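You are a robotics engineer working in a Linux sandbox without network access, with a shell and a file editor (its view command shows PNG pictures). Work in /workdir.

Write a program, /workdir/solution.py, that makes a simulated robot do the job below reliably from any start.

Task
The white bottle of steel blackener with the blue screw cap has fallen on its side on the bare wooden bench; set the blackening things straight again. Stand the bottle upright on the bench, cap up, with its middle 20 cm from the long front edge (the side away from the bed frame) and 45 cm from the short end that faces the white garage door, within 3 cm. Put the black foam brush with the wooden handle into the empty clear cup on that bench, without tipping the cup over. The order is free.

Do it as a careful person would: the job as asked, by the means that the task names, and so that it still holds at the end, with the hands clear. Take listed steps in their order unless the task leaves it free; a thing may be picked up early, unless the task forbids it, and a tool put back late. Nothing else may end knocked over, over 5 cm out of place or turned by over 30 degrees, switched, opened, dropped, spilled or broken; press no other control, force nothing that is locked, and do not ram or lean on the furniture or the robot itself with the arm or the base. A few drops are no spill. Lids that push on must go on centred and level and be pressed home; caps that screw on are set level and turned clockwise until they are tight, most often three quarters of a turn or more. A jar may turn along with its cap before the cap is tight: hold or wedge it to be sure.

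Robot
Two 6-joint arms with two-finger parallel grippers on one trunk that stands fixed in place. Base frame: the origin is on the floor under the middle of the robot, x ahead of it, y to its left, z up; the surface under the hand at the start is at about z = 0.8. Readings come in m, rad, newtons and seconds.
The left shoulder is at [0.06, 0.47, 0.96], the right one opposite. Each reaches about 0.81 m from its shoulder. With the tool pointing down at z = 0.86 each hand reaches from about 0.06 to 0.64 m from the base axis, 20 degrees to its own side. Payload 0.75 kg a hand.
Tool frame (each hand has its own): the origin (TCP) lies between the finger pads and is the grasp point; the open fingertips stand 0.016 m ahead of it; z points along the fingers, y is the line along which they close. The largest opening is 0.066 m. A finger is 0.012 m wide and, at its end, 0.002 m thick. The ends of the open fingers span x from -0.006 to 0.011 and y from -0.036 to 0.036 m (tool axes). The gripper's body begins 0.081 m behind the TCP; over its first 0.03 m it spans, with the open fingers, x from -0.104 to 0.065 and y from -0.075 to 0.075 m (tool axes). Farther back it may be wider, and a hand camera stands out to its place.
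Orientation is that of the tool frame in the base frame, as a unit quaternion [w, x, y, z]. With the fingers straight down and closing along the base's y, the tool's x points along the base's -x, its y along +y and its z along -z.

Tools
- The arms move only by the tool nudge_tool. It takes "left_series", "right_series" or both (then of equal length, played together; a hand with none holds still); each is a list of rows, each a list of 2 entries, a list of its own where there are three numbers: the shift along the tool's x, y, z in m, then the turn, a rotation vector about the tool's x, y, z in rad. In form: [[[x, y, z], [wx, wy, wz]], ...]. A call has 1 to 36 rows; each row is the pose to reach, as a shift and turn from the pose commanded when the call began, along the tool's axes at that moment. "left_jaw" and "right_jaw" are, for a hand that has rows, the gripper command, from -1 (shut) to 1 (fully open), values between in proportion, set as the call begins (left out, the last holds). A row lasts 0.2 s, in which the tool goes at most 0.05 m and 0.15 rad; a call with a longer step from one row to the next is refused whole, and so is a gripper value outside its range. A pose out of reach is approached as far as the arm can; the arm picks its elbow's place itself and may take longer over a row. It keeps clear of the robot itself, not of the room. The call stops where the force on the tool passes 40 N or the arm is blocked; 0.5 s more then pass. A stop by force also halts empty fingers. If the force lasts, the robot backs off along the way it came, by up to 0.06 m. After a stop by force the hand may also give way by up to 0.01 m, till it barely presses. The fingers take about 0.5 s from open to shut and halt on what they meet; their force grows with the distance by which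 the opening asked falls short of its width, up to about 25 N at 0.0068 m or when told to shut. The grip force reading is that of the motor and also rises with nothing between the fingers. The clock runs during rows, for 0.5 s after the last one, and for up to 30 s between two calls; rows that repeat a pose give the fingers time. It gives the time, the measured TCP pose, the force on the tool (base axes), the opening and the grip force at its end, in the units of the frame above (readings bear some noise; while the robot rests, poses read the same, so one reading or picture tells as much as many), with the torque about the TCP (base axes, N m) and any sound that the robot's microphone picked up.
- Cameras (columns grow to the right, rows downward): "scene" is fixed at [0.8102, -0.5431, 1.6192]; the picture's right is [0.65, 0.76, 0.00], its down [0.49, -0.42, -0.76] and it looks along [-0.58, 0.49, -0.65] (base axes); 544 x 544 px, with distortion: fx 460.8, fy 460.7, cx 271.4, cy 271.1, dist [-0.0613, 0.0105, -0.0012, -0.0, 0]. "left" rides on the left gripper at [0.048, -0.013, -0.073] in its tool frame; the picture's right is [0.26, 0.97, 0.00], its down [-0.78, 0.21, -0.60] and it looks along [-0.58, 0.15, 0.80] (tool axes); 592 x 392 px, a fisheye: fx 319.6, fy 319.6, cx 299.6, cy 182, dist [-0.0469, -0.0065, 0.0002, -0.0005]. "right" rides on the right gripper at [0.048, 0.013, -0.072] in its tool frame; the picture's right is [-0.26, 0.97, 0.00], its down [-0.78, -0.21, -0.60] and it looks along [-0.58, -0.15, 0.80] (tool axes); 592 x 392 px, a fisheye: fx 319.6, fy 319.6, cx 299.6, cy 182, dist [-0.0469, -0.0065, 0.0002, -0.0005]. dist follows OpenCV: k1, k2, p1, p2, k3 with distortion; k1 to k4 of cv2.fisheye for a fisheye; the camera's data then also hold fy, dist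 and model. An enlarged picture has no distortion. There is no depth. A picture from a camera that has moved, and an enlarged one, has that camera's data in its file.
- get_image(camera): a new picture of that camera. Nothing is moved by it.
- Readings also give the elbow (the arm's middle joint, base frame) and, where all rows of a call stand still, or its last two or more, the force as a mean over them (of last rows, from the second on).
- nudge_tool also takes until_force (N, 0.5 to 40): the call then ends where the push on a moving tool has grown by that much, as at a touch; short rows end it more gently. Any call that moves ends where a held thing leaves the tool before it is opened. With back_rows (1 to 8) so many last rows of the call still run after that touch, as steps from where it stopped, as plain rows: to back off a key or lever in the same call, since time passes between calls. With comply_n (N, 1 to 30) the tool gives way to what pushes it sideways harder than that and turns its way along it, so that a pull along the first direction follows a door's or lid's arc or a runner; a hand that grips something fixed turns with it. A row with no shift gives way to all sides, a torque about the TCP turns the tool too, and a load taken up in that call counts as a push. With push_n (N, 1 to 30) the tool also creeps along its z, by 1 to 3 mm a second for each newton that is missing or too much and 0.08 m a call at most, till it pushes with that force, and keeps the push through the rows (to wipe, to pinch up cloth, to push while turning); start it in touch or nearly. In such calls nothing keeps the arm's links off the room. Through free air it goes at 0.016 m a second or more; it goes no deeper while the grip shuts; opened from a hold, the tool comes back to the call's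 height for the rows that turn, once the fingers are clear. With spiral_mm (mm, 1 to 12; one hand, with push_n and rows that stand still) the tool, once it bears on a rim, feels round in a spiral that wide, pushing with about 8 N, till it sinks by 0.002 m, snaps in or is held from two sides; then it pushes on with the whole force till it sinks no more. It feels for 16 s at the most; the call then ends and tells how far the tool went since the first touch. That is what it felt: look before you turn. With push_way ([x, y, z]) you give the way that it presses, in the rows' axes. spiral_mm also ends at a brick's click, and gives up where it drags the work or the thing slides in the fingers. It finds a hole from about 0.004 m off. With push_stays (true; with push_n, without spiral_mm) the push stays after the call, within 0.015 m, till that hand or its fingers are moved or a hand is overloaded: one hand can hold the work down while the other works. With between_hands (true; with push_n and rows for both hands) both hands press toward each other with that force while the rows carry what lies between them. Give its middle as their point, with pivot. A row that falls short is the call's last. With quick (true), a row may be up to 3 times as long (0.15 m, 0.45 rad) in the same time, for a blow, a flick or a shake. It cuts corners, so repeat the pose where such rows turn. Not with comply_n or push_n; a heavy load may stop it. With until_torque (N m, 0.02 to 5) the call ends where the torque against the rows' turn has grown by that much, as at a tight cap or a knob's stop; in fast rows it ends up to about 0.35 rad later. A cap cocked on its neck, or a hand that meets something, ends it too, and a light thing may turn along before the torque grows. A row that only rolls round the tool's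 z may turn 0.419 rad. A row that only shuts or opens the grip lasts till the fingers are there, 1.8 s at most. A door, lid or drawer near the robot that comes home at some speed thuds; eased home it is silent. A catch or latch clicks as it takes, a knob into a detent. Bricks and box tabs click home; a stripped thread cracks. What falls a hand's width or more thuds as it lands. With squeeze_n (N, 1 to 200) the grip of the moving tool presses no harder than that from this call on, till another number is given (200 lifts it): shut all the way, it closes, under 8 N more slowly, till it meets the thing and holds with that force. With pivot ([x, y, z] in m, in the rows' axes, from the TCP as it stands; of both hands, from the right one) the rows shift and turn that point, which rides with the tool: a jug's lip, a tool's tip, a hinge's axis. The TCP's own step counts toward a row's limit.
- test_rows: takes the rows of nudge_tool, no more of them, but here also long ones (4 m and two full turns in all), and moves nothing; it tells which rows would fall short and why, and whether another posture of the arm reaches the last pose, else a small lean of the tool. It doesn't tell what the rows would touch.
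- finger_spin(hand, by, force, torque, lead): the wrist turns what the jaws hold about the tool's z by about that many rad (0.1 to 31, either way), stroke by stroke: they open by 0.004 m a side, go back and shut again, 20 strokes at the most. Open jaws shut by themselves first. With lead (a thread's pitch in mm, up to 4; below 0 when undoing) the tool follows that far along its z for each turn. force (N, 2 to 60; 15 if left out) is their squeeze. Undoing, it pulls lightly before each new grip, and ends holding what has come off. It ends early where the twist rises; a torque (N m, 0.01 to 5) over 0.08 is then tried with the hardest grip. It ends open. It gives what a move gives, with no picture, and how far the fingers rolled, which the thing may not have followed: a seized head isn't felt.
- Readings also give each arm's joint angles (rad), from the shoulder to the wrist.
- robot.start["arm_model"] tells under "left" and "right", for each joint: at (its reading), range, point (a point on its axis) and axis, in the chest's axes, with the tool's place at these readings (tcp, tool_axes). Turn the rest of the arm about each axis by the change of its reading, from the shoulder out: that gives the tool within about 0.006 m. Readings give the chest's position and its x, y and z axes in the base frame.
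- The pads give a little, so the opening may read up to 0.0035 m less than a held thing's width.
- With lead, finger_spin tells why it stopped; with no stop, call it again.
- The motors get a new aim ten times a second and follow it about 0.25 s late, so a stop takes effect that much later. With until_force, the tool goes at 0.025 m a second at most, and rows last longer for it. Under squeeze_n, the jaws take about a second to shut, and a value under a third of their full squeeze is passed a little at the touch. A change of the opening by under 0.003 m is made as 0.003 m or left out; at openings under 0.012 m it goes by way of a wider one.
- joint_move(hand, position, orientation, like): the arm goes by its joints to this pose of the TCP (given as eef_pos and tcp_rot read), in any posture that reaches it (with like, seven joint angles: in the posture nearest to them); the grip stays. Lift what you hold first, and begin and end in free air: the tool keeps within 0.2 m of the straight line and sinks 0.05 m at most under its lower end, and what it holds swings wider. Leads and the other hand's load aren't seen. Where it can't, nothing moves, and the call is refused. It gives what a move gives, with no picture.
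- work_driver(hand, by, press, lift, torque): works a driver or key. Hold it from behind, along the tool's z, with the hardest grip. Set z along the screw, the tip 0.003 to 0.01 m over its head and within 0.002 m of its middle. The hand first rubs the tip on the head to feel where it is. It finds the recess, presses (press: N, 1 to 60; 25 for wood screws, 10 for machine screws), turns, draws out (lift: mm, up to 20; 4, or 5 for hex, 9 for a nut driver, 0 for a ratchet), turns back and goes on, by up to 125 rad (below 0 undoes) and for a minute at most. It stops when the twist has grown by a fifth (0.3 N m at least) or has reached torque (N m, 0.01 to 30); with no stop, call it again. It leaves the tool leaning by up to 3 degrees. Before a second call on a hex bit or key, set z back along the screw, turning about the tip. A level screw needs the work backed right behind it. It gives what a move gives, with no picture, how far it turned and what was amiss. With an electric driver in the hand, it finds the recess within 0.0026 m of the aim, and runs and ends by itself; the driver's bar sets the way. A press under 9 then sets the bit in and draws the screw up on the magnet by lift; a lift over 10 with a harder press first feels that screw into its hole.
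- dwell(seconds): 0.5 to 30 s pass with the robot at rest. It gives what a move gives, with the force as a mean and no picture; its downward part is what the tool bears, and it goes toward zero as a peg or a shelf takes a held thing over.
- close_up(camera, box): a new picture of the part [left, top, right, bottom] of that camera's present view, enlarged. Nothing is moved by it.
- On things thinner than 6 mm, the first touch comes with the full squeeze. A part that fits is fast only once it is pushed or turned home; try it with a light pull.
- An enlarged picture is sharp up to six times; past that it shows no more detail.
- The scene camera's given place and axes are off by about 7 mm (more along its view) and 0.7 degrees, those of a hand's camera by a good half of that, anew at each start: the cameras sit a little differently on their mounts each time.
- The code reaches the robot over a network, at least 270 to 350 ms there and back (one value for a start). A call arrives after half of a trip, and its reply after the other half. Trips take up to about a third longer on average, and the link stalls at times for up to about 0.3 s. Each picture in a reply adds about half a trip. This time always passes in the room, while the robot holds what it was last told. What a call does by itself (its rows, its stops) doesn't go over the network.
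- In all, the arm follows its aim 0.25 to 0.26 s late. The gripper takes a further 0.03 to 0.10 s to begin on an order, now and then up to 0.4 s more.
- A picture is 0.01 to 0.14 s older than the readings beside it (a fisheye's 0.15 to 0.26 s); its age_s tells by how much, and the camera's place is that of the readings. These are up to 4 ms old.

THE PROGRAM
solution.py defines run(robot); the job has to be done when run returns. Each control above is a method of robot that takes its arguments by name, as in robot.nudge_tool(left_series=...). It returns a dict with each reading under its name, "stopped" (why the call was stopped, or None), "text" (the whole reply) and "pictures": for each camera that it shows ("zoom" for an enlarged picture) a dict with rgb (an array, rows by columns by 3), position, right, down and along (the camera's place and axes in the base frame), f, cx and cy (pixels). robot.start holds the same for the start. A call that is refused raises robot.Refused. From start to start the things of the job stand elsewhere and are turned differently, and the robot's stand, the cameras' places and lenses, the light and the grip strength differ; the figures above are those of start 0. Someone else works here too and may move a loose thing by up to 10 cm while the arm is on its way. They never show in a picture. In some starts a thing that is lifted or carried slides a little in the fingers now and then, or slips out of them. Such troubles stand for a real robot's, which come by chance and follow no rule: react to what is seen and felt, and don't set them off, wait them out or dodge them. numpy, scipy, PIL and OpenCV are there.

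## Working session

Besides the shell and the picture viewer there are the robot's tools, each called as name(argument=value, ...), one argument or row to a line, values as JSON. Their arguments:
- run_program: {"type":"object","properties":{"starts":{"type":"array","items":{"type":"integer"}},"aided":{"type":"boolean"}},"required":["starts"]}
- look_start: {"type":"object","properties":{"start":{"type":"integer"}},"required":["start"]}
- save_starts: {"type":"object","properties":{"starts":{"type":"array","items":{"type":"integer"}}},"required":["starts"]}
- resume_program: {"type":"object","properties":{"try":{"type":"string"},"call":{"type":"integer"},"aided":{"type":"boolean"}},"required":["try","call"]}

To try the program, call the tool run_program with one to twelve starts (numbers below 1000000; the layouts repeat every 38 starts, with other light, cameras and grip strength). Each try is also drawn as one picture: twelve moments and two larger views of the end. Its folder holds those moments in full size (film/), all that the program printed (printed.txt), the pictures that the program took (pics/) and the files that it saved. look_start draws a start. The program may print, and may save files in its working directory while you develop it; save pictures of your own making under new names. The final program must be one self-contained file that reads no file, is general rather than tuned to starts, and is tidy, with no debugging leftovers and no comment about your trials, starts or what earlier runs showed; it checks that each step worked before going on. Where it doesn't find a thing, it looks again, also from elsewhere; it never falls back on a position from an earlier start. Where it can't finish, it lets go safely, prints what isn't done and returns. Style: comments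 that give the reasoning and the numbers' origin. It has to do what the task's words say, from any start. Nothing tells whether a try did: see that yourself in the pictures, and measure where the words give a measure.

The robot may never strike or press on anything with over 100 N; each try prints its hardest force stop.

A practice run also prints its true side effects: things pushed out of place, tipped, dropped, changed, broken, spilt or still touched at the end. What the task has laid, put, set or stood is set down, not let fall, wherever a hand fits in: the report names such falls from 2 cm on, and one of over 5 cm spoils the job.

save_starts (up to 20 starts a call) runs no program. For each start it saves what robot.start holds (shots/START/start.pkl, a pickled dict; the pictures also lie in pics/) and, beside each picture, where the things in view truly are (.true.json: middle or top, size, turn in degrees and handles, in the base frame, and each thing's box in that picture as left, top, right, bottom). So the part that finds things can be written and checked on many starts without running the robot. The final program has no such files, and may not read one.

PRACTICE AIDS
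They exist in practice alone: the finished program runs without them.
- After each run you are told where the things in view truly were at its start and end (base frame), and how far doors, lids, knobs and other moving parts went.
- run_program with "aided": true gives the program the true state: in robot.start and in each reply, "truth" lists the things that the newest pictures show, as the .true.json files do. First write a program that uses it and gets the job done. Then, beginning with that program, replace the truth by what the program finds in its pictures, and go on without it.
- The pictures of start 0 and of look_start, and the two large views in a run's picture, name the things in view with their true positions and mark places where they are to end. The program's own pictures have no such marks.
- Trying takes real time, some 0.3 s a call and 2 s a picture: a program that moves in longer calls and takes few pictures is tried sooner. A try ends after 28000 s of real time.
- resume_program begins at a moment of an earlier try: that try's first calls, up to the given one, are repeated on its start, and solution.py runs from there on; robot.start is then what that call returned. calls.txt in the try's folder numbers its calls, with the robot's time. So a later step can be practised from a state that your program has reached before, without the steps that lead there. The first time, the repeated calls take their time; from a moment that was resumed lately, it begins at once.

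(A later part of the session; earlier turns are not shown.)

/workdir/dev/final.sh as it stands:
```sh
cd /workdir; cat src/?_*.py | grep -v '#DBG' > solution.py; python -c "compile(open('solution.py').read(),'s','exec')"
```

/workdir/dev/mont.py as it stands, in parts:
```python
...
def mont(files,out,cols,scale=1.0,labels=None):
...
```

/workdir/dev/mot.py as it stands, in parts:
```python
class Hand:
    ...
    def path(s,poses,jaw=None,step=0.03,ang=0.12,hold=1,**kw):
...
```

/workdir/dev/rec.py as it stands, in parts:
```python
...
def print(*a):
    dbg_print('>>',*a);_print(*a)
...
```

```bash
cd /workdir && grep -h 'in hand sure' runs/01[3-9]*/dbg.txt runs/02*/dbg.txt | awk '{print $5}' | sort -n | awk '{a[NR]=$1} END{print NR, "min..", a[1],a[2],a[3],a[4],a[5],a[6],a[7],a[8],a[9],a[10], "median", a[int(NR/2)]}'; grep 'in hand sure 0\.[0-4]' runs/01[3-9]*/dbg.txt runs/02*/dbg.txt | cut -c1-170; echo; grep -h 'in hand sure' runs/01[5-9]*/dbg.txt runs/02*/dbg.txt | sed -E 's/.*sure [0-9.]+ \[([^]]*)\].*/\1/' | awk '{d=sqrt($1*$1+$2*$2+$3*$3); print int(d)}' | sort -n | tail -8 | tr '\n' ' '
```

```text
151 min.. 0.28 0.28 0.29 0.30 0.31 0.32 0.34 0.37 0.37 0.39 median 0.56
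runs/013_start2/dbg.txt:[48]    in hand sure 0.41 [ -0.  -0.   1.  71. -39. -14.] [0.504 0.299 0.925] [ 0.02   0.068 -0.997]
runs/013_start2/dbg.txt:[53]    in hand sure 0.40 [  1.  -0.   4. -14.  13.  68.] [0.506 0.295 0.934] [-0.008 -0.018 -1.   ]
runs/013_start7/dbg.txt:[49]    in hand sure 0.42 [ -0.   1.  -1.  39.  -8. -26.] [0.503 0.312 0.925] [-0.003  0.04  -0.999]
runs/014_start11/dbg.txt:[110]    in hand sure 0.28 [ -0.   1.  16.  26. -41.  27.] [0.501 0.252 0.93 ] [ 0.011  0.037 -0.999]
runs/014_start11/dbg.txt:[114]    in hand sure 0.28 [ 1.  3. 10. -0. -3. 47.] [0.503 0.253 0.937] [-0.005  0.    -1.   ]
runs/015_start13/dbg.txt:[164]    in hand sure 0.45 [  3.  -4.   2. 147.  67.  -4.] [ 0.491 -0.192  1.04 ] [ 0.005 -0.046 -0.999]
runs/015_start16/dbg.txt:[49]    in hand sure 0.29 [ 1. -1.  1. 37. -6. -9.] [0.499 0.292 0.923] [-0.023  0.033 -0.999]
runs/015_start17/dbg.txt:[49]    in hand sure 0.34 [  1.   2.   3.  11. -18. -31.] [0.502 0.25  0.918] [-0.01   0.018 -1.   ]
runs/015_start17/dbg.txt:[53]    in hand sure 0.37 [ -3.   2.  13. -25. -24.  23.] [0.501 0.25  0.941] [ 0.022 -0.021 -1.   ]
runs/015_start17/dbg.txt:[58]    in hand sure 0.32 [  2.  -2. -11.  25.  15.  -0.] [0.504 0.248 0.919] [-0.016  0.026 -1.   ]
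runs/015_start17/dbg.txt:[63]    in hand sure 0.37 [  0.   2.  11. -21.   2.  46.] [0.502 0.251 0.941] [ 0.004 -0.027 -1.   ]
runs/015_start7/dbg.txt:[49]    in hand sure 0.39 [ -0.   2.  -0. 193.  -6.  63.] [0.502 0.318 0.925] [-0.019  0.183 -0.983]
runs/015_start7/dbg.txt:[54]    in hand sure 0.42 [ -1.  -5.   8.  38. -18.  38.] [0.504 0.306 0.937] [ 0.012  0.038 -0.999]
runs/015_start7/dbg.txt:[58]    in hand sure 0.40 [  1.   0.   6.   5.   7. -39.] [0.506 0.308 0.934] [-0.004  0.005 -1.   ]
runs/015_start9/dbg.txt:[82]    in hand sure 0.48 [  3.   5.   4. -25. -19.   6.] [0.503 0.206 0.918] [-0.004 -0.006 -1.   ]
runs/017_start23/dbg.txt:[49]    in hand sure 0.48 [  3.  -2.   3. 143.  15.  -3.] [0.455 0.362 0.931] [-0.016  0.133 -0.991]
runs/017_start25/dbg.txt:[50]    in hand sure 0.41 [  1.  -2.   3. 163. -35. -12.] [0.508 0.354 0.931] [ 0.036  0.151 -0.988]
runs/018_start15/dbg.txt:[80]    in hand sure 0.41 [  1.   2.   8.   6. -19. -17.] [0.552 0.307 0.92 ] [-0.008  0.017 -1.   ]
runs/018_start15/dbg.txt:[84]    in hand sure 0.43 [  2.  -1.  -2.   2.   7. -24.] [0.552 0.305 0.924] [-0.011  0.01  -1.   ]
runs/018_start30/dbg.txt:[51]    in hand sure 0.44 [  0.  -1.   7. 197. -40. -35.] [0.505 0.365 0.934] [ 0.035  0.184 -0.982]
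runs/019_start33/dbg.txt:[49]    in hand sure 0.30 [ -1.  -1.  11. 109. -50.  36.] [0.459 0.297 0.932] [ 0.012  0.104 -0.994]
runs/019_start33/dbg.txt:[54]    in hand sure 0.31 [  1.  -3.   2. 121. -37. -25.] [0.465 0.298 0.931] [ 0.035  0.122 -0.992]
runs/019_start33/dbg.txt:[58]    in hand sure 0.39 [ -2.   2.   2. -26.  -6.  -6.] [0.464 0.297 0.933] [ 0.011 -0.022 -1.   ]
runs/019_start34/dbg.txt:[53]    in hand sure 0.49 [  1.  -1.  -2.  -1.  16. -37.] [0.506 0.299 0.926] [-0.016 -0.003 -1.   ]
runs/019_start37/dbg.txt:[60]    in hand sure 0.49 [  2.   3.   2. -11.  23.  39.] [0.549 0.3   0.929] [-0.031 -0.009 -0.999]
runs/023_start3125/dbg.txt:[50]    in hand sure 0.46 [  1.   7.  11. -32. -13. -12.] [0.498 0.208 0.926] [-0.009 -0.02  -1.   ]
runs/026_start11/dbg.txt:[196]    in hand sure 0.48 [  1.   4.  -5. -18. -15. -19.] [ 0.519 -0.194  1.042] [-0.195 -0.009 -0.981]

11 11 11 12 12 13 13 14 
```

```bash
cd /workdir && sh dev/final.sh && cp solution.py dev/final_v2.py && diff dev/final_v1.py solution.py; awk 'length>120' solution.py; python -m pyflakes solution.py 2>&1 | head; grep -n -i -E 'dbg|truth|open\(|pickle|trial' solution.py; md5sum solution.py
```

```text
773c773
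< HANDLE_LENGTH, HANDLE_WIDTH, BRUSH_LENGTH = 0.110, 0.010, 0.175
---
> HANDLE_LENGTH, HANDLE_WIDTH, BRUSH_LENGTH, FOAM_WIDTH = 0.110, 0.010, 0.175, 0.050
775c775
<                  for x in (-1, 1) for y in (-0.025, 0.025)])
---
>                  for x in (-1, 1) for y in (-FOAM_WIDTH / 2, FOAM_WIDTH / 2)])
1386,1388c1386,1389
< # `grip` is the tool's pose in the thing's frame, `inward` the angles from before the grasp to it,
< # `outward` those from the grasp on, and `onward` those at the thing's new place. `target` is the
< # point to watch there, and `final` tells whether the thing is to stay there.
---
> # `grip` is the tool's pose in the thing's frame, `gap` the fingers' opening before the grasp and
> # `width` that in it. `inward` are the angles from before the grasp to it, `outward` those from the
> # grasp on, and `onward` those at the thing's new place. `target` is the point to watch there, and
> # `final` tells whether the thing is to stay there.
1390c1391
< Plan = namedtuple("Plan", "arm grip gap inward outward onward target final")
---
> Plan = namedtuple("Plan", "arm grip gap width inward outward onward target final")
1396c1397
< MOST_TRIES = 9                     # for each thing; a move, a slip or laying the brush elsewhere takes one each
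---
> MOST_TRIES = 12                    # for each thing; a move, a slip or laying the brush elsewhere takes one each
1468c1469
<             best = (cost[g, t], Plan(arm, options[g], OPEN, inward[g], outward[g, t], onward[g, t],
---
>             best = (cost[g, t], Plan(arm, options[g], OPEN, CAP_WIDTH, inward[g], outward[g, t], onward[g, t],
1486,1487c1487,1488
< def brush_grasps(place, arm, tools):
<     """Ways in to the brush and up from it, for tool poses on its handle; and their costs."""
---
> def brush_grasps(place, arm, tools, gap=BRUSH_GAP):
>     """Ways in to the brush and up from it, for tool poses on it; and their costs."""
1490c1491
<     cost = np.maximum(*(place.hazard(arm, way, BRUSH_GAP, ignore=["brush"], low=True) for way in (inward, outward)))
---
>     cost = np.maximum(*(place.hazard(arm, way, gap, ignore=["brush"], low=True) for way in (inward, outward)))
1503a1505,1524
> def spare_grips():
>     """Sets of grips that will do for laying the brush elsewhere, with their extra costs, gap and width.
> 
>     Any part of it will do, and the hand may lean either way along it. Next to a tall thing the hand's
>     body has no room over the handle; then it leans aside, or takes the foam.
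>     """
>     on_handle, on_foam = (0.012, 0.03, 0.055, 0.075, 0.095), (0.125, 0.15)
>     # Leaning aside lowers one fingertip. At 20 degrees and a narrow gap both still get 4 mm past the axis.
>     for along, aside, gap, width, extra in ((on_handle, 0, BRUSH_GAP, HANDLE_WIDTH, 0),
>                                             (on_foam, 0, OPEN, FOAM_WIDTH, 0.3),
>                                             (on_handle, -20, 0.028, HANDLE_WIDTH, 0.8),
>                                             (on_handle, 20, 0.028, HANDLE_WIDTH, 0.8)):
>         options, tilt = grips(np.arange(-45, 46, 15), along, BRUSH_DEPTH)
>         options = Pose((0, 0, 0), about(2, np.radians(aside))) @ options
>         tips = options([(x, side * (gap / 2 + 0.003), 0.016) for x in (-0.006, 0.011) for side in (-1, 1)])
>         # The bench is 8 mm under the axis. Aiming deeper than 2 mm into it would press with over 5 N.
>         sunk = (-0.010 - tips[..., 0].min(1)).clip(0)
>         yield options.shifted(np.outer(sunk, (1, 0, 0))), extra + 0.3 * tilt ** 2, gap, width
> 
> 
1520,1523c1541,1542
<                 best = (cost.min(), Plan(arm, options[g], BRUSH_GAP, inward[g], outward[g], ways[cost.argmin()],
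<                                          cup.p + 0.14 * UP, True))
<     # For laying it elsewhere any part of the handle will do, and the hand may lean either way.
<     options, tilt = grips(np.arange(-45, 46, 15), (0.025, 0.055, 0.085), BRUSH_DEPTH)
---
>                 best = (cost.min(), Plan(arm, options[g], BRUSH_GAP, HANDLE_WIDTH, inward[g], outward[g],
>                                          ways[cost.argmin()], cup.p + 0.14 * UP, True))
1525,1533c1544,1553
<     for arm in place.arms:
<         inward, outward, taking = brush_grasps(place, arm, brush @ options)
<         _, laying, cost = brush_grasps(place, arm, clearings[handy, None] @ options)
<         cost += (taking + bias(place, arm, inward[:, -1], last) + 0.3 * tilt ** 2 + from_spot[handy, None]
<                  + 0.4 * effort(laying[:, :, -1] - outward[:, -1]) + 1.6)      # the 1.6 is for handling it twice
<         k, g = np.unravel_index(cost.argmin(), cost.shape)
<         if cost[k, g] < best[0]:
<             best = (cost[k, g], Plan(arm, options[g], BRUSH_GAP, inward[g], outward[g], laying[k, g, ::-1],
<                                      clearings[handy[k]](0.085 * UP), False))
---
>     for arm, (options, extra, gap, width) in itertools.product(place.arms, spare_grips()):
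>         inward, outward, taking = brush_grasps(place, arm, brush @ options, gap)
>         taking += extra + bias(place, arm, inward[:, -1], last) + 1.6      # the 1.6 is for handling it twice
>         for g in np.argsort(taking)[:min(12, np.sum(taking < best[0]))]:
>             _, laying, cost = brush_grasps(place, arm, clearings[handy] @ options[g], gap)
>             cost += taking[g] + from_spot[handy] + 0.4 * effort(laying[:, -1] - outward[g, -1])
>             k = cost.argmin()
>             if cost[k] < best[0]:
>                 best = (cost[k], Plan(arm, options[g], gap, width, inward[g], outward[g], laying[k, ::-1],
>                                       clearings[handy[k]](0.085 * UP), False))
1545,1546c1565,1567
<     # Bare wood scores about 0.1 there.
<     return fit_shape(THINGS[name].shape, place.things[name], views, SLIDE / 4).marks.max() > 0.22
---
>     # Bare wood scores about 0.1 there. At the narrowest gap only a quarter of the foam's outline is in sight.
>     enough = 0.22 if arm.gap > 0.035 else 0.14
>     return fit_shape(THINGS[name].shape, place.things[name], views, SLIDE / 4).marks.max() > enough
1572,1575c1593,1595
< def holds(arm, name):
<     """Whether the opening fits the gripped end; it may read 3.5 mm less (task text)."""
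<     width = {"bottle": CAP_WIDTH, "brush": HANDLE_WIDTH}[name]
<     return width - 0.005 < arm.gap < width + 0.004
---
> def holds(plan):
>     """Whether the opening fits the gripped part; it may read 3.5 mm less (task text)."""
>     return plan.width - 0.005 < plan.arm.gap < plan.width + 0.004
1590c1610
<     if not holds(arm, name):
---
>     if not holds(plan):
1595c1615
< def check_grip(place, name, arm, target, radius):
---
> def check_grip(place, name, plan, target, radius):
1596a1617
>     arm = plan.arm
1607c1628
<     if not holds(arm, name):
---
>     if not holds(plan):
1632c1653
<         check_grip(place, "bottle", arm, plan.target, 0.14)
---
>         check_grip(place, "bottle", plan, plan.target, 0.14)
1685c1706
<         if not place.locate("cup", check_grip(place, "brush", arm, place.things["cup"].p + 0.15 * UP, 0.17)):
---
>         if not place.locate("cup", check_grip(place, "brush", plan, place.things["cup"].p + 0.15 * UP, 0.17)):
1708c1729
<     _, ways, cost = brush_grasps(place, arm, open_spots(place) @ plan.grip)
---
>     _, ways, cost = brush_grasps(place, arm, open_spots(place) @ plan.grip, plan.gap)
1745c1766
<         if holds(plan.arm, name) and not attempt(place, job.put_back, plan) and holds(plan.arm, name):
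---
>         if holds(plan) and not attempt(place, job.put_back, plan) and holds(plan):
python3.13: No module named pyflakes
1bf228b27c629187cf3b888e57b9e021  solution.py
```

run_program(
  starts=[7000,7001,7002,7003,7004,7005],
  aided=false,
)

```text
start 7000: the program ran to its end; ended at 402 s after 180 calls; force stops 0; side effects: none; picture: runs/027_start7000/film.png
truly, at the start (base frame, m): blackener bottle middle [0.473, 0.167, 0.835], turned 1.0 degrees; bare bench top top [0.655, 0.085, 0.8], turned -90.0 degrees; foam brush middle [0.325, -0.231, 0.808], turned -96.0 degrees; mixing cup middle [0.458, -0.201, 0.862], turned -168.0 degrees; bottle cap middle [0.473, 0.246, 0.835], turned 1.0 degrees; hammer-in insert middle [0.58, -0.45, 0.819], turned -83.0 degrees; hammer-in insert middle [0.57, -0.37, 0.819], turned -102.0 degrees
truly, at the end (base frame, m): blackener bottle middle [0.459, 0.3, 0.884], turned -93.0 degrees; bare bench top top [0.655, 0.085, 0.8], turned -90.0 degrees; foam brush middle [0.461, -0.172, 0.888], turned -93.0 degrees; mixing cup middle [0.458, -0.201, 0.862], turned -167.0 degrees; bottle cap middle [0.459, 0.3, 0.963], turned -93.0 degrees; hammer-in insert middle [0.58, -0.45, 0.819], turned -83.0 degrees; hammer-in insert middle [0.57, -0.37, 0.819], turned -102.0 degrees
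Setback: the robot stopped: stopped in row 9 (left hand): the held thing left the tool; the commanded pose is now the measured one
Setback: the brush has been moved
Done: the bottle stands on its place and the brush is in the cup.

start 7001: the program ran to its end; ended at 629 s after 249 calls; force stops 0; side effects: none; picture: runs/027_start7001/film.png
truly, at the start (base frame, m): blackener bottle middle [0.523, 0.066, 0.835], turned 1.0 degrees; foam brush middle [0.372, -0.13, 0.808], turned 75.0 degrees; mixing cup middle [0.519, -0.216, 0.862], turned -84.0 degrees; steel centre leg middle [0.515, -0.095, 0.9], turned -90.0 degrees
truly, at the end (base frame, m): blackener bottle middle [0.506, 0.197, 0.884], turned -109.0 degrees; foam brush middle [0.584, -0.201, 0.88], turned -3.0 degrees; mixing cup middle [0.513, -0.217, 0.862], turned -84.0 degrees; bottle cap middle [0.506, 0.197, 0.963], turned -109.0 degrees
Setback: the robot stopped: stopped in row 15 (left hand): the held thing left the tool; the commanded pose is now the measured one
Setback: the brush was not found
Setback: the brush was not found
Not done: put the brush into the cup.

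start 7002: the program ran to its end; ended at 267 s after 120 calls; force stops 0; side effects: none; picture: runs/027_start7002/film.png
truly, at the start (base frame, m): blackener bottle middle [0.523, 0.116, 0.835], turned 1.0 degrees; bare bench top top [0.705, 0.035, 0.8], turned -90.0 degrees; foam brush middle [0.36, -0.272, 0.808], turned 56.0 degrees; mixing cup middle [0.535, -0.185, 0.862], turned -90.0 degrees; steel centre leg middle [0.515, -0.045, 0.9], turned -90.0 degrees
truly, at the end (base frame, m): blackener bottle middle [0.5, 0.248, 0.884], turned -107.0 degrees; bare bench top top [0.705, 0.035, 0.8], turned -90.0 degrees; foam brush middle [0.537, -0.157, 0.888], turned -97.0 degrees; mixing cup middle [0.535, -0.185, 0.862], turned -90.0 degrees; bottle cap middle [0.5, 0.248, 0.963], turned -107.0 degrees
Done: the bottle stands on its place and the brush is in the cup.

start 7003: the program ran to its end; ended at 326 s after 154 calls; force stops 0; side effects: none; picture: runs/027_start7003/film.png
truly, at the start (base frame, m): blackener bottle middle [0.523, 0.116, 0.835], turned 1.0 degrees; bare bench top top [0.705, 0.035, 0.8], turned -90.0 degrees; foam brush middle [0.376, -0.089, 0.808], turned 110.0 degrees; mixing cup middle [0.498, -0.198, 0.862], turned 86.0 degrees; steel centre leg middle [0.515, -0.045, 0.9], turned -90.0 degrees
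truly, at the end (base frame, m): blackener bottle middle [0.502, 0.247, 0.884], turned -107.0 degrees; bare bench top top [0.705, 0.035, 0.8], turned -90.0 degrees; foam brush middle [0.52, -0.214, 0.887], turned 147.0 degrees; mixing cup middle [0.498, -0.198, 0.862], turned 86.0 degrees; bottle cap middle [0.502, 0.247, 0.963], turned -107.0 degrees
Done: the bottle stands on its place and the brush is in the cup.

start 7004: the program ran to its end; ended at 281 s after 127 calls; force stops 0; side effects: none; picture: runs/027_start7004/film.png
truly, at the start (base frame, m): blackener bottle middle [0.523, 0.117, 0.835], turned 1.0 degrees; foam brush middle [0.352, -0.159, 0.808], turned -85.0 degrees; mixing cup middle [0.507, -0.207, 0.862], turned 105.0 degrees
truly, at the end (base frame, m): blackener bottle middle [0.503, 0.251, 0.884], turned -105.0 degrees; foam brush middle [0.497, -0.177, 0.888], turned -80.0 degrees; mixing cup middle [0.503, -0.205, 0.862], turned 102.0 degrees; bottle cap middle [0.503, 0.251, 0.963], turned -105.0 degrees
Done: the bottle stands on its place and the brush is in the cup.

start 7005: the program ran to its end; ended at 411 s after 176 calls; force stops 0; side effects: none; picture: runs/027_start7005/film.png
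truly, at the start (base frame, m): blackener bottle middle [0.523, 0.167, 0.835], turned 1.0 degrees; foam brush middle [0.358, -0.013, 0.808], turned -119.0 degrees; mixing cup middle [0.506, -0.219, 0.862], turned -82.0 degrees
truly, at the end (base frame, m): blackener bottle middle [0.502, 0.299, 0.884], turned -92.0 degrees; foam brush middle [0.532, -0.229, 0.888], turned 168.0 degrees; mixing cup middle [0.506, -0.219, 0.862], turned -81.0 degrees; bottle cap middle [0.502, 0.299, 0.963], turned -92.0 degrees
Setback: the brush has been moved
Done: the bottle stands on its place and the brush is in the cup.
```

run_program(
  starts=[7006,7007,7008,7009,7010,7011],
  aided=false,
)

```text
start 7006: the program ran to its end; ended at 314 s after 130 calls; force stops 1, the hardest at 40 N; side effects: none; picture: runs/028_start7006/film.png
truly, at the start (base frame, m): blackener bottle middle [0.473, 0.217, 0.835], turned 1.0 degrees; bare bench top top [0.655, 0.135, 0.8], turned -90.0 degrees; foam brush middle [0.35, -0.001, 0.808], turned 102.0 degrees; mixing cup middle [0.46, -0.137, 0.862], turned -178.0 degrees; levelling foot middle [0.64, 0.13, 1.017], turned -90.0 degrees; steel centre leg middle [0.465, 0.055, 0.9], turned -90.0 degrees; bottle cap middle [0.473, 0.296, 0.835], turned 1.0 degrees; hammer-in insert middle [0.64, 0.13, 0.991], turned -90.0 degrees; hammer-in insert middle [0.58, -0.4, 0.819], turned -83.0 degrees
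truly, at the end (base frame, m): blackener bottle middle [0.454, 0.351, 0.884], turned -77.0 degrees; bare bench top top [0.655, 0.135, 0.8], turned -90.0 degrees; foam brush middle [0.486, -0.147, 0.887], turned 149.0 degrees; mixing cup middle [0.46, -0.137, 0.862], turned -178.0 degrees; bottle cap middle [0.454, 0.351, 0.963], turned -77.0 degrees; hammer-in insert middle [0.58, -0.4, 0.819], turned -83.0 degrees
Setback: the robot stopped: stopped in row 3 (right hand): the force on the tool passed its limit at 40 N (the readings are from after the stop); the commanded pose is now the measured one
Done: the bottle stands on its place and the brush is in the cup.

start 7007: the program ran to its end; ended at 279 s after 121 calls; force stops 0; side effects: none; picture: runs/028_start7007/film.png
truly, at the start (base frame, m): blackener bottle middle [0.573, 0.167, 0.835], turned 1.0 degrees; bare bench top top [0.755, 0.085, 0.8], turned -90.0 degrees; foam brush middle [0.416, -0.175, 0.808], turned 68.0 degrees; mixing cup middle [0.561, -0.134, 0.862], turned -87.0 degrees
truly, at the end (base frame, m): blackener bottle middle [0.555, 0.302, 0.884], turned -109.0 degrees; bare bench top top [0.755, 0.085, 0.8], turned -90.0 degrees; foam brush middle [0.589, -0.132, 0.888], turned -178.0 degrees; mixing cup middle [0.561, -0.134, 0.862], turned -87.0 degrees; bottle cap middle [0.555, 0.302, 0.963], turned -109.0 degrees
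Done: the bottle stands on its place and the brush is in the cup.

start 7008: the program ran to its end; ended at 404 s after 182 calls; force stops 0; side effects: none; picture: runs/028_start7008/film.png
truly, at the start (base frame, m): blackener bottle middle [0.523, 0.167, 0.835], turned 1.0 degrees; foam brush middle [0.369, 0.02, 0.808], turned -128.0 degrees; mixing cup middle [0.506, -0.253, 0.862], turned -175.0 degrees; steel centre leg middle [0.515, 0.005, 0.9], turned -90.0 degrees
truly, at the end (base frame, m): blackener bottle middle [0.507, 0.299, 0.884], turned -93.0 degrees; foam brush middle [0.521, -0.276, 0.888], turned 125.0 degrees; mixing cup middle [0.506, -0.253, 0.862], turned -175.0 degrees; bottle cap middle [0.507, 0.299, 0.963], turned -93.0 degrees
Setback: the robot stopped: stopped in row 4 (right hand): the held thing left the tool; the commanded pose is now the measured one
Done: the bottle stands on its place and the brush is in the cup.

start 7009: the program ran to its end; ended at 426 s after 195 calls; force stops 0; side effects: none; picture: runs/028_start7009/film.png
truly, at the start (base frame, m): blackener bottle middle [0.523, 0.116, 0.835], turned 1.0 degrees; bare bench top top [0.705, 0.035, 0.8], turned -90.0 degrees; foam brush middle [0.455, -0.297, 0.808], turned 172.0 degrees; mixing cup middle [0.535, -0.185, 0.862], turned -90.0 degrees; steel centre leg middle [0.515, -0.045, 0.9], turned -90.0 degrees
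truly, at the end (base frame, m): blackener bottle middle [0.509, 0.248, 0.884], turned -108.0 degrees; bare bench top top [0.705, 0.035, 0.8], turned -90.0 degrees; foam brush middle [0.564, -0.188, 0.888], turned 172.0 degrees; mixing cup middle [0.535, -0.185, 0.862], turned -90.0 degrees; bottle cap middle [0.509, 0.248, 0.963], turned -108.0 degrees
Setback: the robot stopped: stopped in row 6 (right hand): the held thing left the tool; the commanded pose is now the measured one
Done: the bottle stands on its place and the brush is in the cup.

start 7010: the program ran to its end; ended at 363 s after 161 calls; force stops 0; side effects: none; picture: runs/028_start7010/film.png
truly, at the start (base frame, m): blackener bottle middle [0.573, 0.167, 0.835], turned 1.0 degrees; foam brush middle [0.542, -0.106, 0.808], turned 178.0 degrees; mixing cup middle [0.556, -0.226, 0.862], turned 175.0 degrees
truly, at the end (base frame, m): blackener bottle middle [0.559, 0.297, 0.884], turned -102.0 degrees; foam brush middle [0.583, -0.232, 0.887], turned 164.0 degrees; mixing cup middle [0.556, -0.226, 0.862], turned 175.0 degrees; bottle cap middle [0.559, 0.297, 0.963], turned -102.0 degrees
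Done: the bottle stands on its place and the brush is in the cup.

start 7011: the program ran to its end; ended at 295 s after 126 calls; force stops 0; side effects: none; picture: runs/028_start7011/film.png
truly, at the start (base frame, m): blackener bottle middle [0.573, 0.217, 0.835], turned 1.0 degrees; bare bench top top [0.755, 0.135, 0.8], turned -90.0 degrees; foam brush middle [0.406, -0.089, 0.808], turned 85.0 degrees; mixing cup middle [0.559, -0.18, 0.862], turned -8.0 degrees
truly, at the end (base frame, m): blackener bottle middle [0.554, 0.353, 0.884], turned -92.0 degrees; bare bench top top [0.755, 0.135, 0.8], turned -90.0 degrees; foam brush middle [0.585, -0.176, 0.887], turned -179.0 degrees; mixing cup middle [0.559, -0.18, 0.862], turned -9.0 degrees; bottle cap middle [0.554, 0.353, 0.963], turned -92.0 degrees
Done: the bottle stands on its place and the brush is in the cup.
```

View /workdir/runs/027_start7001/film.png

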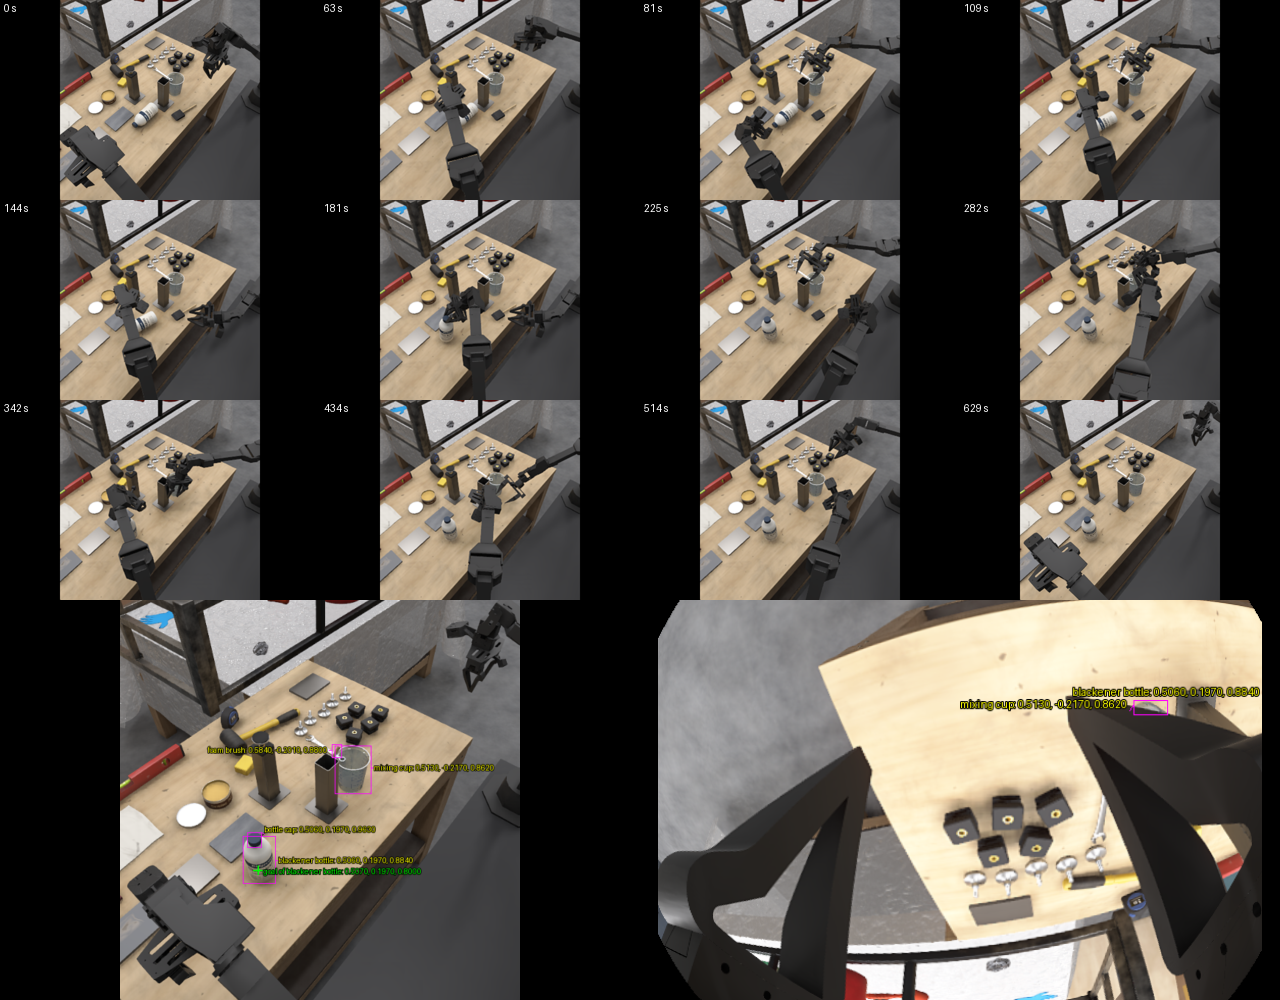

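```bash
cd /workdir && grep -n -i -E 'stop|left the' runs/027_start7001/calls.txt | cut -c1-260; sed -n 95,150p runs/027_start7001/calls.txt | cut -c1-200; ls runs/027_start7001/pics | wc -l; ls runs/027_start7001/pics | sed -n '120,200p' | tr '\n' ' '; echo; echo; grep -n -i -B6 -A4 'stop' runs/028_start7006/calls.txt | cut -c1-260
```

```text
95 211.7 s get_image
96 213.4 s get_image
97 215.0 s close_up
98 225.2 s nudge_tool
99 226.2 s nudge_tool
100 230.1 s nudge_tool
101 230.5 s close_up
102 231.0 s get_image
103 232.4 s get_image
104 238.6 s nudge_tool
105 240.7 s nudge_tool
106 241.1 s close_up
107 241.6 s get_image
108 245.8 s nudge_tool
109 246.1 s close_up
110 246.7 s get_image
111 249.6 s nudge_tool
112 251.2 s nudge_tool
113 251.6 s close_up
114 252.1 s get_image
115 255.2 s nudge_tool
116 255.6 s close_up
117 256.2 s get_image
118 259.2 s nudge_tool
119 259.6 s close_up
120 260.1 s get_image
121 263.0 s nudge_tool
122 263.4 s close_up
123 263.9 s get_image
124 266.9 s nudge_tool
125 268.9 s nudge_tool
126 275.7 s nudge_tool
127 277.1 s nudge_tool
128 277.5 s close_up
129 278.0 s get_image
130 279.7 s close_up
131 282.4 s nudge_tool
132 285.6 s nudge_tool
133 287.5 s nudge_tool
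134 289.5 s nudge_tool
135 291.4 s nudge_tool
136 293.7 s nudge_tool
137 302.2 s nudge_tool
138 304.8 s nudge_tool
139 305.2 s close_up
140 305.7 s get_image
141 307.2 s close_up
142 307.8 s get_image
143 312.9 s nudge_tool
144 315.8 s nudge_tool
145 316.1 s close_up
146 316.7 s get_image
147 318.1 s get_image
148 322.9 s nudge_tool
149 328.2 s nudge_tool
150 328.6 s close_up
278
124_right.png 128_zoom.json 128_zoom.png 129_right.json 129_right.png 131_zoom.json 131_zoom.png 132_right.json 132_right.png 136_zoom.json 136_zoom.png 137_right.json 137_right.png 139_zoom.json 139_zoom.png 140_right.json 140_right.png 142_zoom.json 142_zoom.png 143_right.json 143_right.png 145_zoom.json 145_zoom.png 146_right.json 146_right.png 152_zoom.json 152_zoom.png 153_left.json 153_left.png 154_zoom.json 154_zoom.png 165_zoom.json 165_zoom.png 166_left.json 166_left.png 167_zoom.json 167_zoom.png 168_right.json 168_right.png 171_zoom.json 171_zoom.png 172_left.json 172_left.png 173_right.json 173_right.png 177_zoom.json 177_zoom.png 178_left.json 178_left.png 179_right.json 179_right.png 183_zoom.json 183_zoom.png 184_left.json 184_left.png 185_right.json 185_right.png 190_zoom.json 190_zoom.png 191_left.json 191_left.png 192_right.json 192_right.png 193_zoom.json 193_zoom.png 198_zoom.json 198_zoom.png 199_left.json 199_left.png 200_zoom.json 200_zoom.png 201_right.json 201_right.png 204_zoom.json 204_zoom.png 205_left.json 205_left.png 206_right.json 206_right.png 211_zoom.json 211_zoom.png 
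```

```bash
cd /workdir && cat dev/mont.py | head -20; python - <<'EOF'
import sys,glob;sys.path.insert(0,'dev')
from mont import mont
import os
fs=[f for f in sorted(glob.glob('runs/027_start7001/pics/*.png')) if 145<=int(os.path.basename(f)[:3])<=179]
print([os.path.basename(f) for f in fs])
mont(fs[:12],'dev/o.png',4,0.8,[os.path.basename(f)[:-4] for f in fs[:12]])
EOF
head -8 runs/027_start7001/calls.txt
```

```text
import sys,cv2,numpy as np
def mont(files,out,cols,scale=1.0,labels=None):
    ims=[cv2.imread(f) if isinstance(f,str) else f for f in files]
    ims=[cv2.resize(i,None,fx=scale,fy=scale,interpolation=cv2.INTER_AREA if scale<1 else cv2.INTER_CUBIC) for i in ims]
    h=max(i.shape[0] for i in ims);w=max(i.shape[1] for i in ims)
    rows=(len(ims)+cols-1)//cols
    M=np.zeros((rows*h,cols*w,3),np.uint8)
    for k,i in enumerate(ims):
        r,c=divmod(k,cols);M[r*h:r*h+i.shape[0],c*w:c*w+i.shape[1]]=i
        if labels: cv2.putText(M,str(labels[k]),(c*w+5,r*h+20),0,0.6,(0,255,255),2)
    cv2.imwrite(out,M)
['145_zoom.png', '146_right.png', '152_zoom.png', '153_left.png', '154_zoom.png', '165_zoom.png', '166_left.png', '167_zoom.png', '168_right.png', '171_zoom.png', '172_left.png', '173_right.png', '177_zoom.png', '178_left.png', '179_right.png']
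1 2.9 s nudge_tool
2 3.3 s close_up
3 3.8 s close_up
4 4.3 s close_up
5 4.9 s get_image
6 5.4 s get_image
7 8.2 s nudge_tool
8 8.6 s get_image
```

View /workdir/dev/o.png

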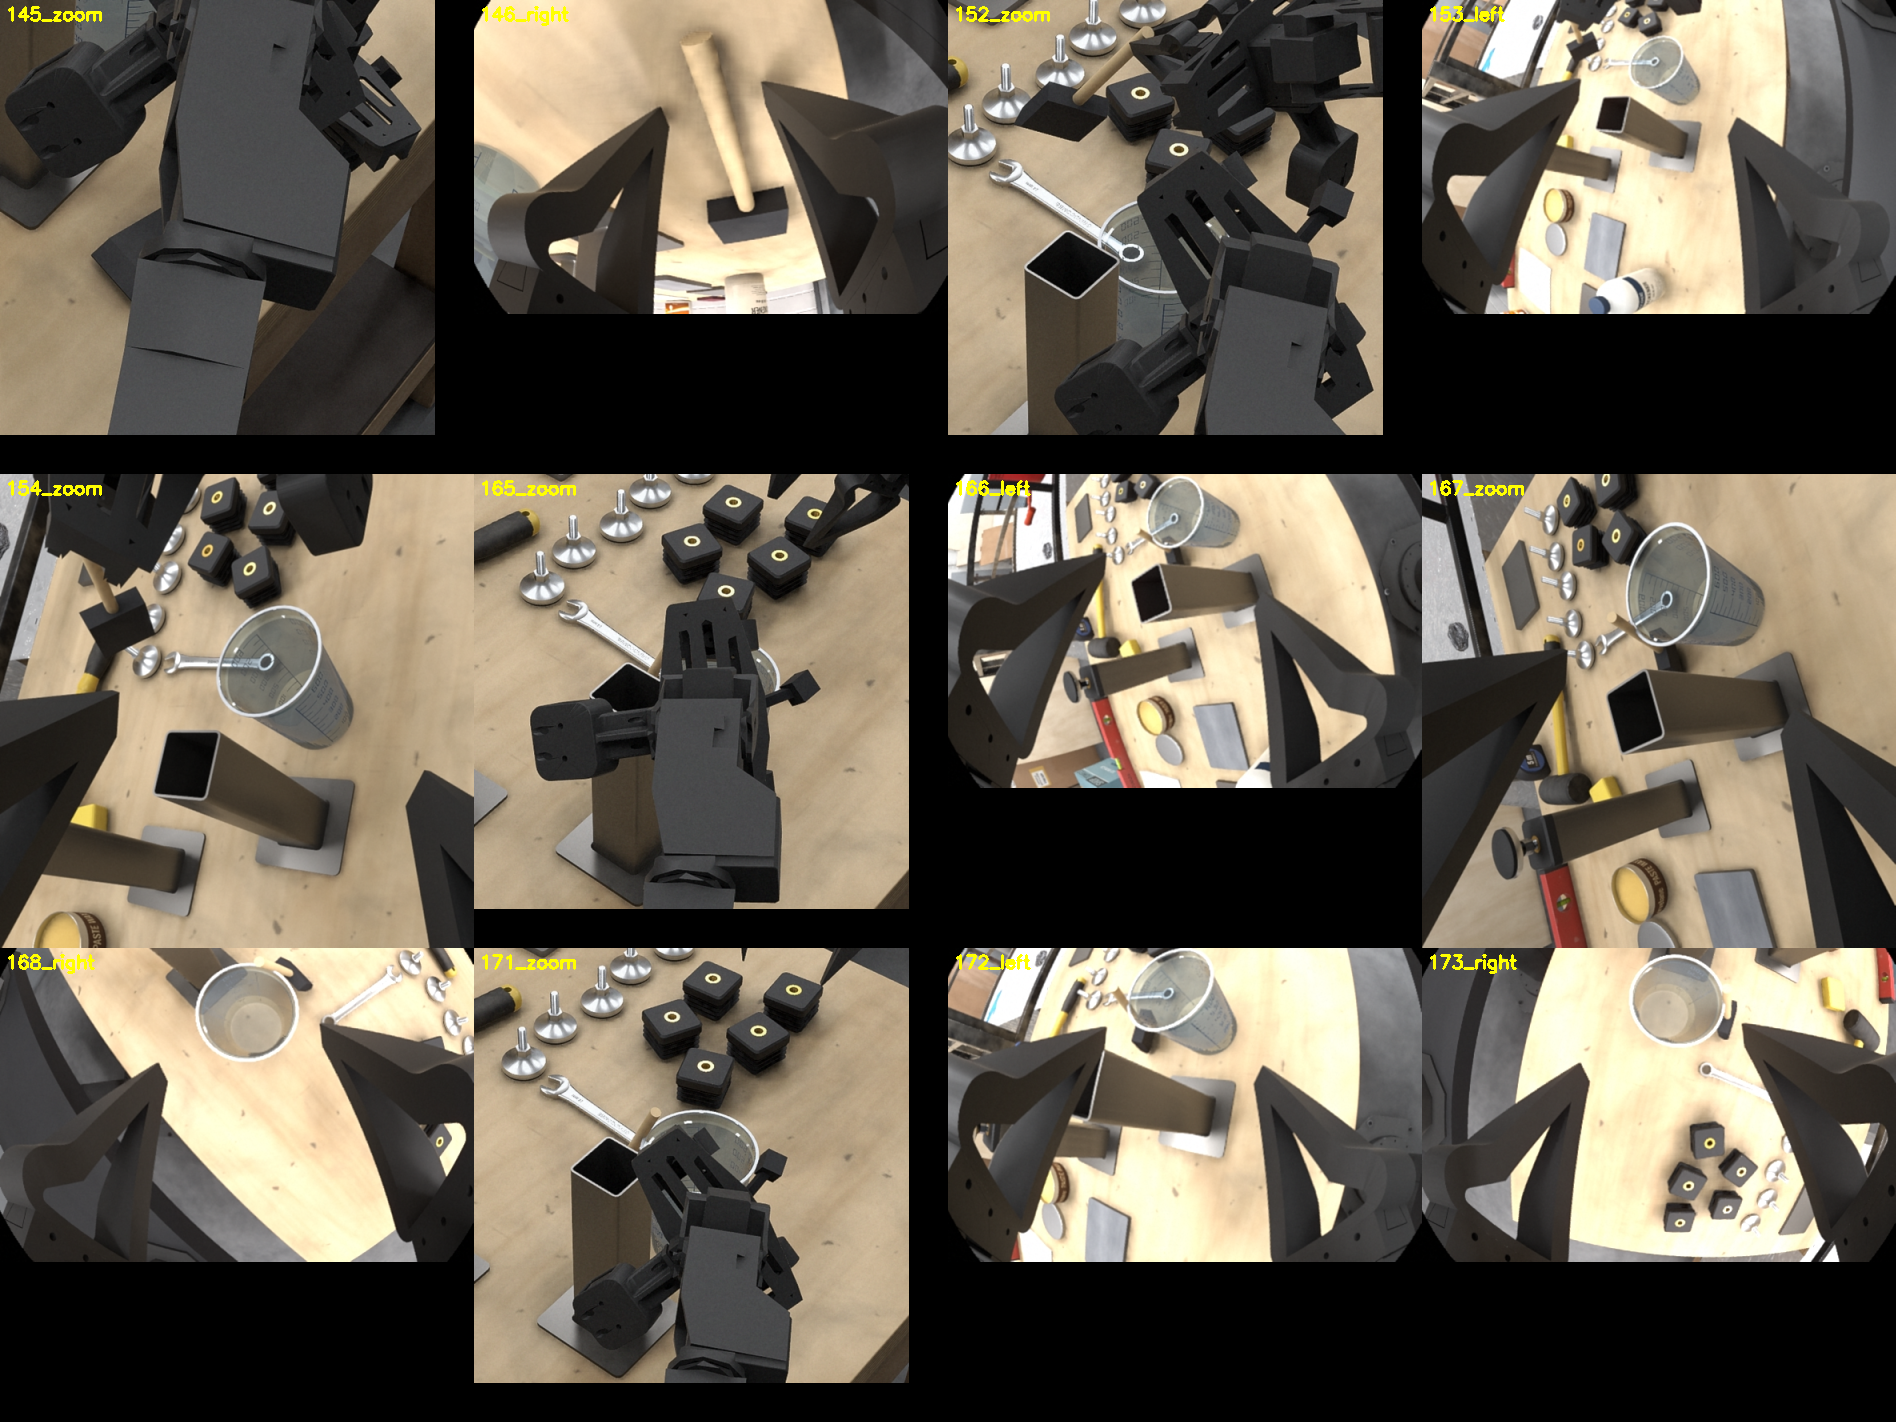

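```bash
cd /workdir && cat > solution.py <<'EOF'
import pickle
def run(robot):
    s=robot.start
    print({k:s[k] for k in s if k.startswith('right') or k in('t','stopped','text')})
    out=[]
    for cam in('scene','left','right'):
        r=robot.get_image(camera=cam);out.append(r)
        for t in r.get('truth') or []:
            if t['name'] in('foam brush','mixing cup'):print(cam,t)
    pickle.dump((s,out),open('state.pkl','wb'))
EOF
```

```text
(no output)
```

resume_program(
  try="runs/027_start7001",
  call=127,
  aided=true,
)

```text
start 7001: the program ran to its end; ended at 279 s after 3 calls; force stops 0; side effects: foam brush is still touched; foam brush does not stay where it was left; picture: runs/029_start7001/film.png
truly, at the start (base frame, m): blackener bottle middle [0.523, 0.066, 0.835], turned 1.0 degrees; foam brush middle [0.372, -0.13, 0.808], turned 75.0 degrees; mixing cup middle [0.519, -0.216, 0.862], turned -84.0 degrees; steel centre leg middle [0.515, -0.095, 0.9], turned -90.0 degrees
truly, at the end (base frame, m): blackener bottle middle [0.506, 0.197, 0.884], turned -109.0 degrees; foam brush middle [0.593, -0.214, 1.041], turned -2.0 degrees; mixing cup middle [0.519, -0.216, 0.862], turned -84.0 degrees; levelling foot middle [0.69, -0.02, 1.017], turned -90.0 degrees; steel centre leg middle [0.515, -0.095, 0.9], turned -90.0 degrees; hammer-in insert middle [0.69, -0.02, 0.991], turned -90.0 degrees; 14 mm spanner middle [0.68, -0.29, 0.804], turned -5.0 degrees; steel centre leg middle [0.69, -0.02, 0.9], turned -90.0 degrees; hammer-in insert middle [0.63, -0.39, 0.819], turned -70.0 degrees; bottle cap middle [0.506, 0.197, 0.963], turned -109.0 degrees; hammer-in insert middle [0.62, -0.47, 0.819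], turned -102.0 degrees; hammer-in insert middle [0.705, -0.43, 0.819], turned -115.0 degrees; levelling foot middle [0.805, -0.301, 0.827], turned -90.0 degrees; levelling foot middle [0.817, -0.367, 0.827], turned -90.0 degrees; yellow wax applicator middle [0.83, -0.05, 0.814]; hammer-in insert middle [0.71, -0.51, 0.819], turned -86.0 degrees
{'stopped': None, 'text': "t: 277.1\nleft_eef_pos: [0.3319, -0.033, 1.1779]\nleft_tcp_rot: [-0.047, -0.527, 0.705, -0.473]\nleft_contact_force: [2.6, -5.2, 1.2]\nleft_wrist_torque: [-0.01, 0.01, -0.02]\nleft_finger_gap: 0.0658\nleft_gripper_force: 0.1\nleft_joint angles: [1.094, 0.164, 0.0, 1.271, -0.082, 0.719, 2.409]\nleft_elbow: [0.1089, 0.374, 1.246]\nright_eef_pos: [0.5335, -0.2025, 1.1086]\nright_tcp_rot: [-0.007, 0.844, 0.015, 0.536]\nright_contact_force: [3.4, 1.1, 4.8]\nright_wrist_torque: [0.23, 0.02, 0.3]\nright_finger_gap: 0.0087\nright_gripper_force: 29.9\nright_joint angles: [0.73, 0.131, 0.0, 1.628, -1.115, 0.707, -1.805]\nright_elbow: [0.1331, -0.405, 1.25]\nright joints allow a turn about the tool's z of: [4.887, -1.222]\nchest position: [-0.0001, 0.0, 0.9599]\nchest axes: [[1.0, 0.0, 0.0], [0.0, 1.0, 0.0], [0.0, 0.0, 1.0]]", 't': 277.1, 'right_eef_pos': [0.5335, -0.2025, 1.1086], 'right_tcp_rot': [-0.007, 0.844, 0.015, 0.536], 'right_contact_force': [3.4, 1.1, 4.8], 'right_wrist_torque': [0.23, 0.02, 0.3], 'right_finger_gap': 0.0087, 'right_gripper_force': 29.9, 'right_joint angles': [0.73, 0.131, 0.0, 1.628, -1.115, 0.707, -1.805], 'right_elbow': [0.1331, -0.405, 1.25], "right joints allow a turn about the tool's z of": [4.887, -1.222]}
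scene {'name': 'foam brush', 'centre': [0.594, -0.214, 1.042], 'size': [0.175, 0.05, 0.016], 'yaw': -2.0, 'tilt': 112, 'foot_top_z': [0.956, 1.127]}
scene {'name': 'mixing cup', 'centre': [0.519, -0.216, 0.862], 'size': [0.101, 0.098, 0.124], 'yaw': -84.0, 'tilt': 0, 'foot_top_z': [0.8, 0.924]}
left {'name': 'foam brush', 'centre': [0.594, -0.214, 1.041], 'size': [0.175, 0.05, 0.016], 'yaw': -2.0, 'tilt': 112, 'foot_top_z': [0.956, 1.127]}
left {'name': 'mixing cup', 'centre': [0.519, -0.216, 0.862], 'size': [0.101, 0.098, 0.124], 'yaw': -84.0, 'tilt': 0, 'foot_top_z': [0.8, 0.924]}
right {'name': 'foam brush', 'centre': [0.593, -0.214, 1.041], 'size': [0.175, 0.05, 0.016], 'yaw': -2.0, 'tilt': 112, 'foot_top_z': [0.956, 1.127]}
right {'name': 'mixing cup', 'centre': [0.519, -0.216, 0.862], 'size': [0.101, 0.098, 0.124], 'yaw': -84.0, 'tilt': 0, 'foot_top_z': [0.8, 0.924]}
```

resume_program(
  try="runs/027_start7001",
  call=125,
  aided=true,
)

```text
start 7001: the program ran to its end; ended at 271 s after 3 calls; force stops 0; side effects: foam brush is still touched; picture: runs/030_start7001/film.png
truly, at the start (base frame, m): blackener bottle middle [0.523, 0.066, 0.835], turned 1.0 degrees; foam brush middle [0.372, -0.13, 0.808], turned 75.0 degrees; mixing cup middle [0.519, -0.216, 0.862], turned -84.0 degrees; steel centre leg middle [0.515, -0.095, 0.9], turned -90.0 degrees
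truly, at the end (base frame, m): blackener bottle middle [0.506, 0.197, 0.884], turned -109.0 degrees; foam brush middle [0.373, -0.132, 0.862], turned 76.0 degrees; mixing cup middle [0.519, -0.216, 0.862], turned -84.0 degrees; steel centre leg middle [0.515, -0.095, 0.9], turned -90.0 degrees; hammer-in insert middle [0.63, -0.39, 0.819], turned -70.0 degrees; 14 mm spanner middle [0.68, -0.29, 0.804], turned -5.0 degrees; bottle cap middle [0.506, 0.197, 0.963], turned -109.0 degrees; steel centre leg middle [0.69, -0.02, 0.9], turned -90.0 degrees; levelling foot middle [0.69, -0.02, 1.017], turned -90.0 degrees; hammer-in insert middle [0.62, -0.47, 0.819], turned -102.0 degrees; hammer-in insert middle [0.69, -0.02, 0.991], turned -90.0 degrees; hammer-in insert middle [0.705, -0.43, 0.819], turned -115.0 degrees; steel sample plate middle [0.64, 0.16, 0.805], turned -90.0 degrees
{'stopped': None, 'text': "t: 268.9\nleft_eef_pos: [0.332, -0.0334, 1.1765]\nleft_tcp_rot: [-0.047, -0.527, 0.705, -0.472]\nleft_contact_force: [3.0, -6.1, 1.2]\nleft_wrist_torque: [0.01, 0.02, -0.01]\nleft_finger_gap: 0.0658\nleft_gripper_force: 0.1\nleft_joint angles: [1.094, 0.166, 0.0, 1.271, -0.082, 0.719, 2.409]\nleft_elbow: [0.1099, 0.374, 1.246]\nright_eef_pos: [0.3575, -0.1818, 0.8699]\nright_tcp_rot: [0.111, -0.617, 0.776, 0.066]\nright_contact_force: [-1.9, -0.1, -11.9]\nright_wrist_torque: [0.27, -0.27, -0.08]\nright_finger_gap: 0.0087\nright_gripper_force: 29.9\nright_joint angles: [0.71, 0.227, 0.0, 1.969, 0.185, 0.726, -0.757]\nright_elbow: [0.1551, -0.388, 1.239]\nright joints allow a turn about the tool's z of: [3.84, -2.269]\nchest position: [-0.0001, 0.0, 0.9599]\nchest axes: [[1.0, 0.0, 0.0], [0.0, 1.0, 0.0], [0.0, 0.0, 1.0]]", 't': 268.9, 'right_eef_pos': [0.3575,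 -0.1818, 0.8699], 'right_tcp_rot': [0.111, -0.617, 0.776, 0.066], 'right_contact_force': [-1.9, -0.1, -11.9], 'right_wrist_torque': [0.27, -0.27, -0.08], 'right_finger_gap': 0.0087, 'right_gripper_force': 29.9, 'right_joint angles': [0.71, 0.227, 0.0, 1.969, 0.185, 0.726, -0.757], 'right_elbow': [0.1551, -0.388, 1.239], "right joints allow a turn about the tool's z of": [3.84, -2.269]}
scene {'name': 'foam brush', 'centre': [0.373, -0.132, 0.861], 'size': [0.175, 0.05, 0.016], 'yaw': 76.0, 'tilt': 0, 'foot_top_z': [0.852, 0.87]}
scene {'name': 'mixing cup', 'centre': [0.519, -0.216, 0.862], 'size': [0.101, 0.098, 0.124], 'yaw': -84.0, 'tilt': 0, 'foot_top_z': [0.8, 0.924]}
left {'name': 'foam brush', 'centre': [0.373, -0.132, 0.861], 'size': [0.175, 0.05, 0.016], 'yaw': 76.0, 'tilt': 0, 'foot_top_z': [0.852, 0.87]}
left {'name': 'mixing cup', 'centre': [0.519, -0.216, 0.862], 'size': [0.101, 0.098, 0.124], 'yaw': -84.0, 'tilt': 0, 'foot_top_z': [0.8, 0.924]}
right {'name': 'foam brush', 'centre': [0.373, -0.132, 0.862], 'size': [0.175, 0.05, 0.016], 'yaw': 76.0, 'tilt': 0, 'foot_top_z': [0.853, 0.87]}
right {'name': 'mixing cup', 'centre': [0.519, -0.216, 0.862], 'size': [0.101, 0.098, 0.124], 'yaw': -84.0, 'tilt': 0, 'foot_top_z': [0.8, 0.924]}
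```

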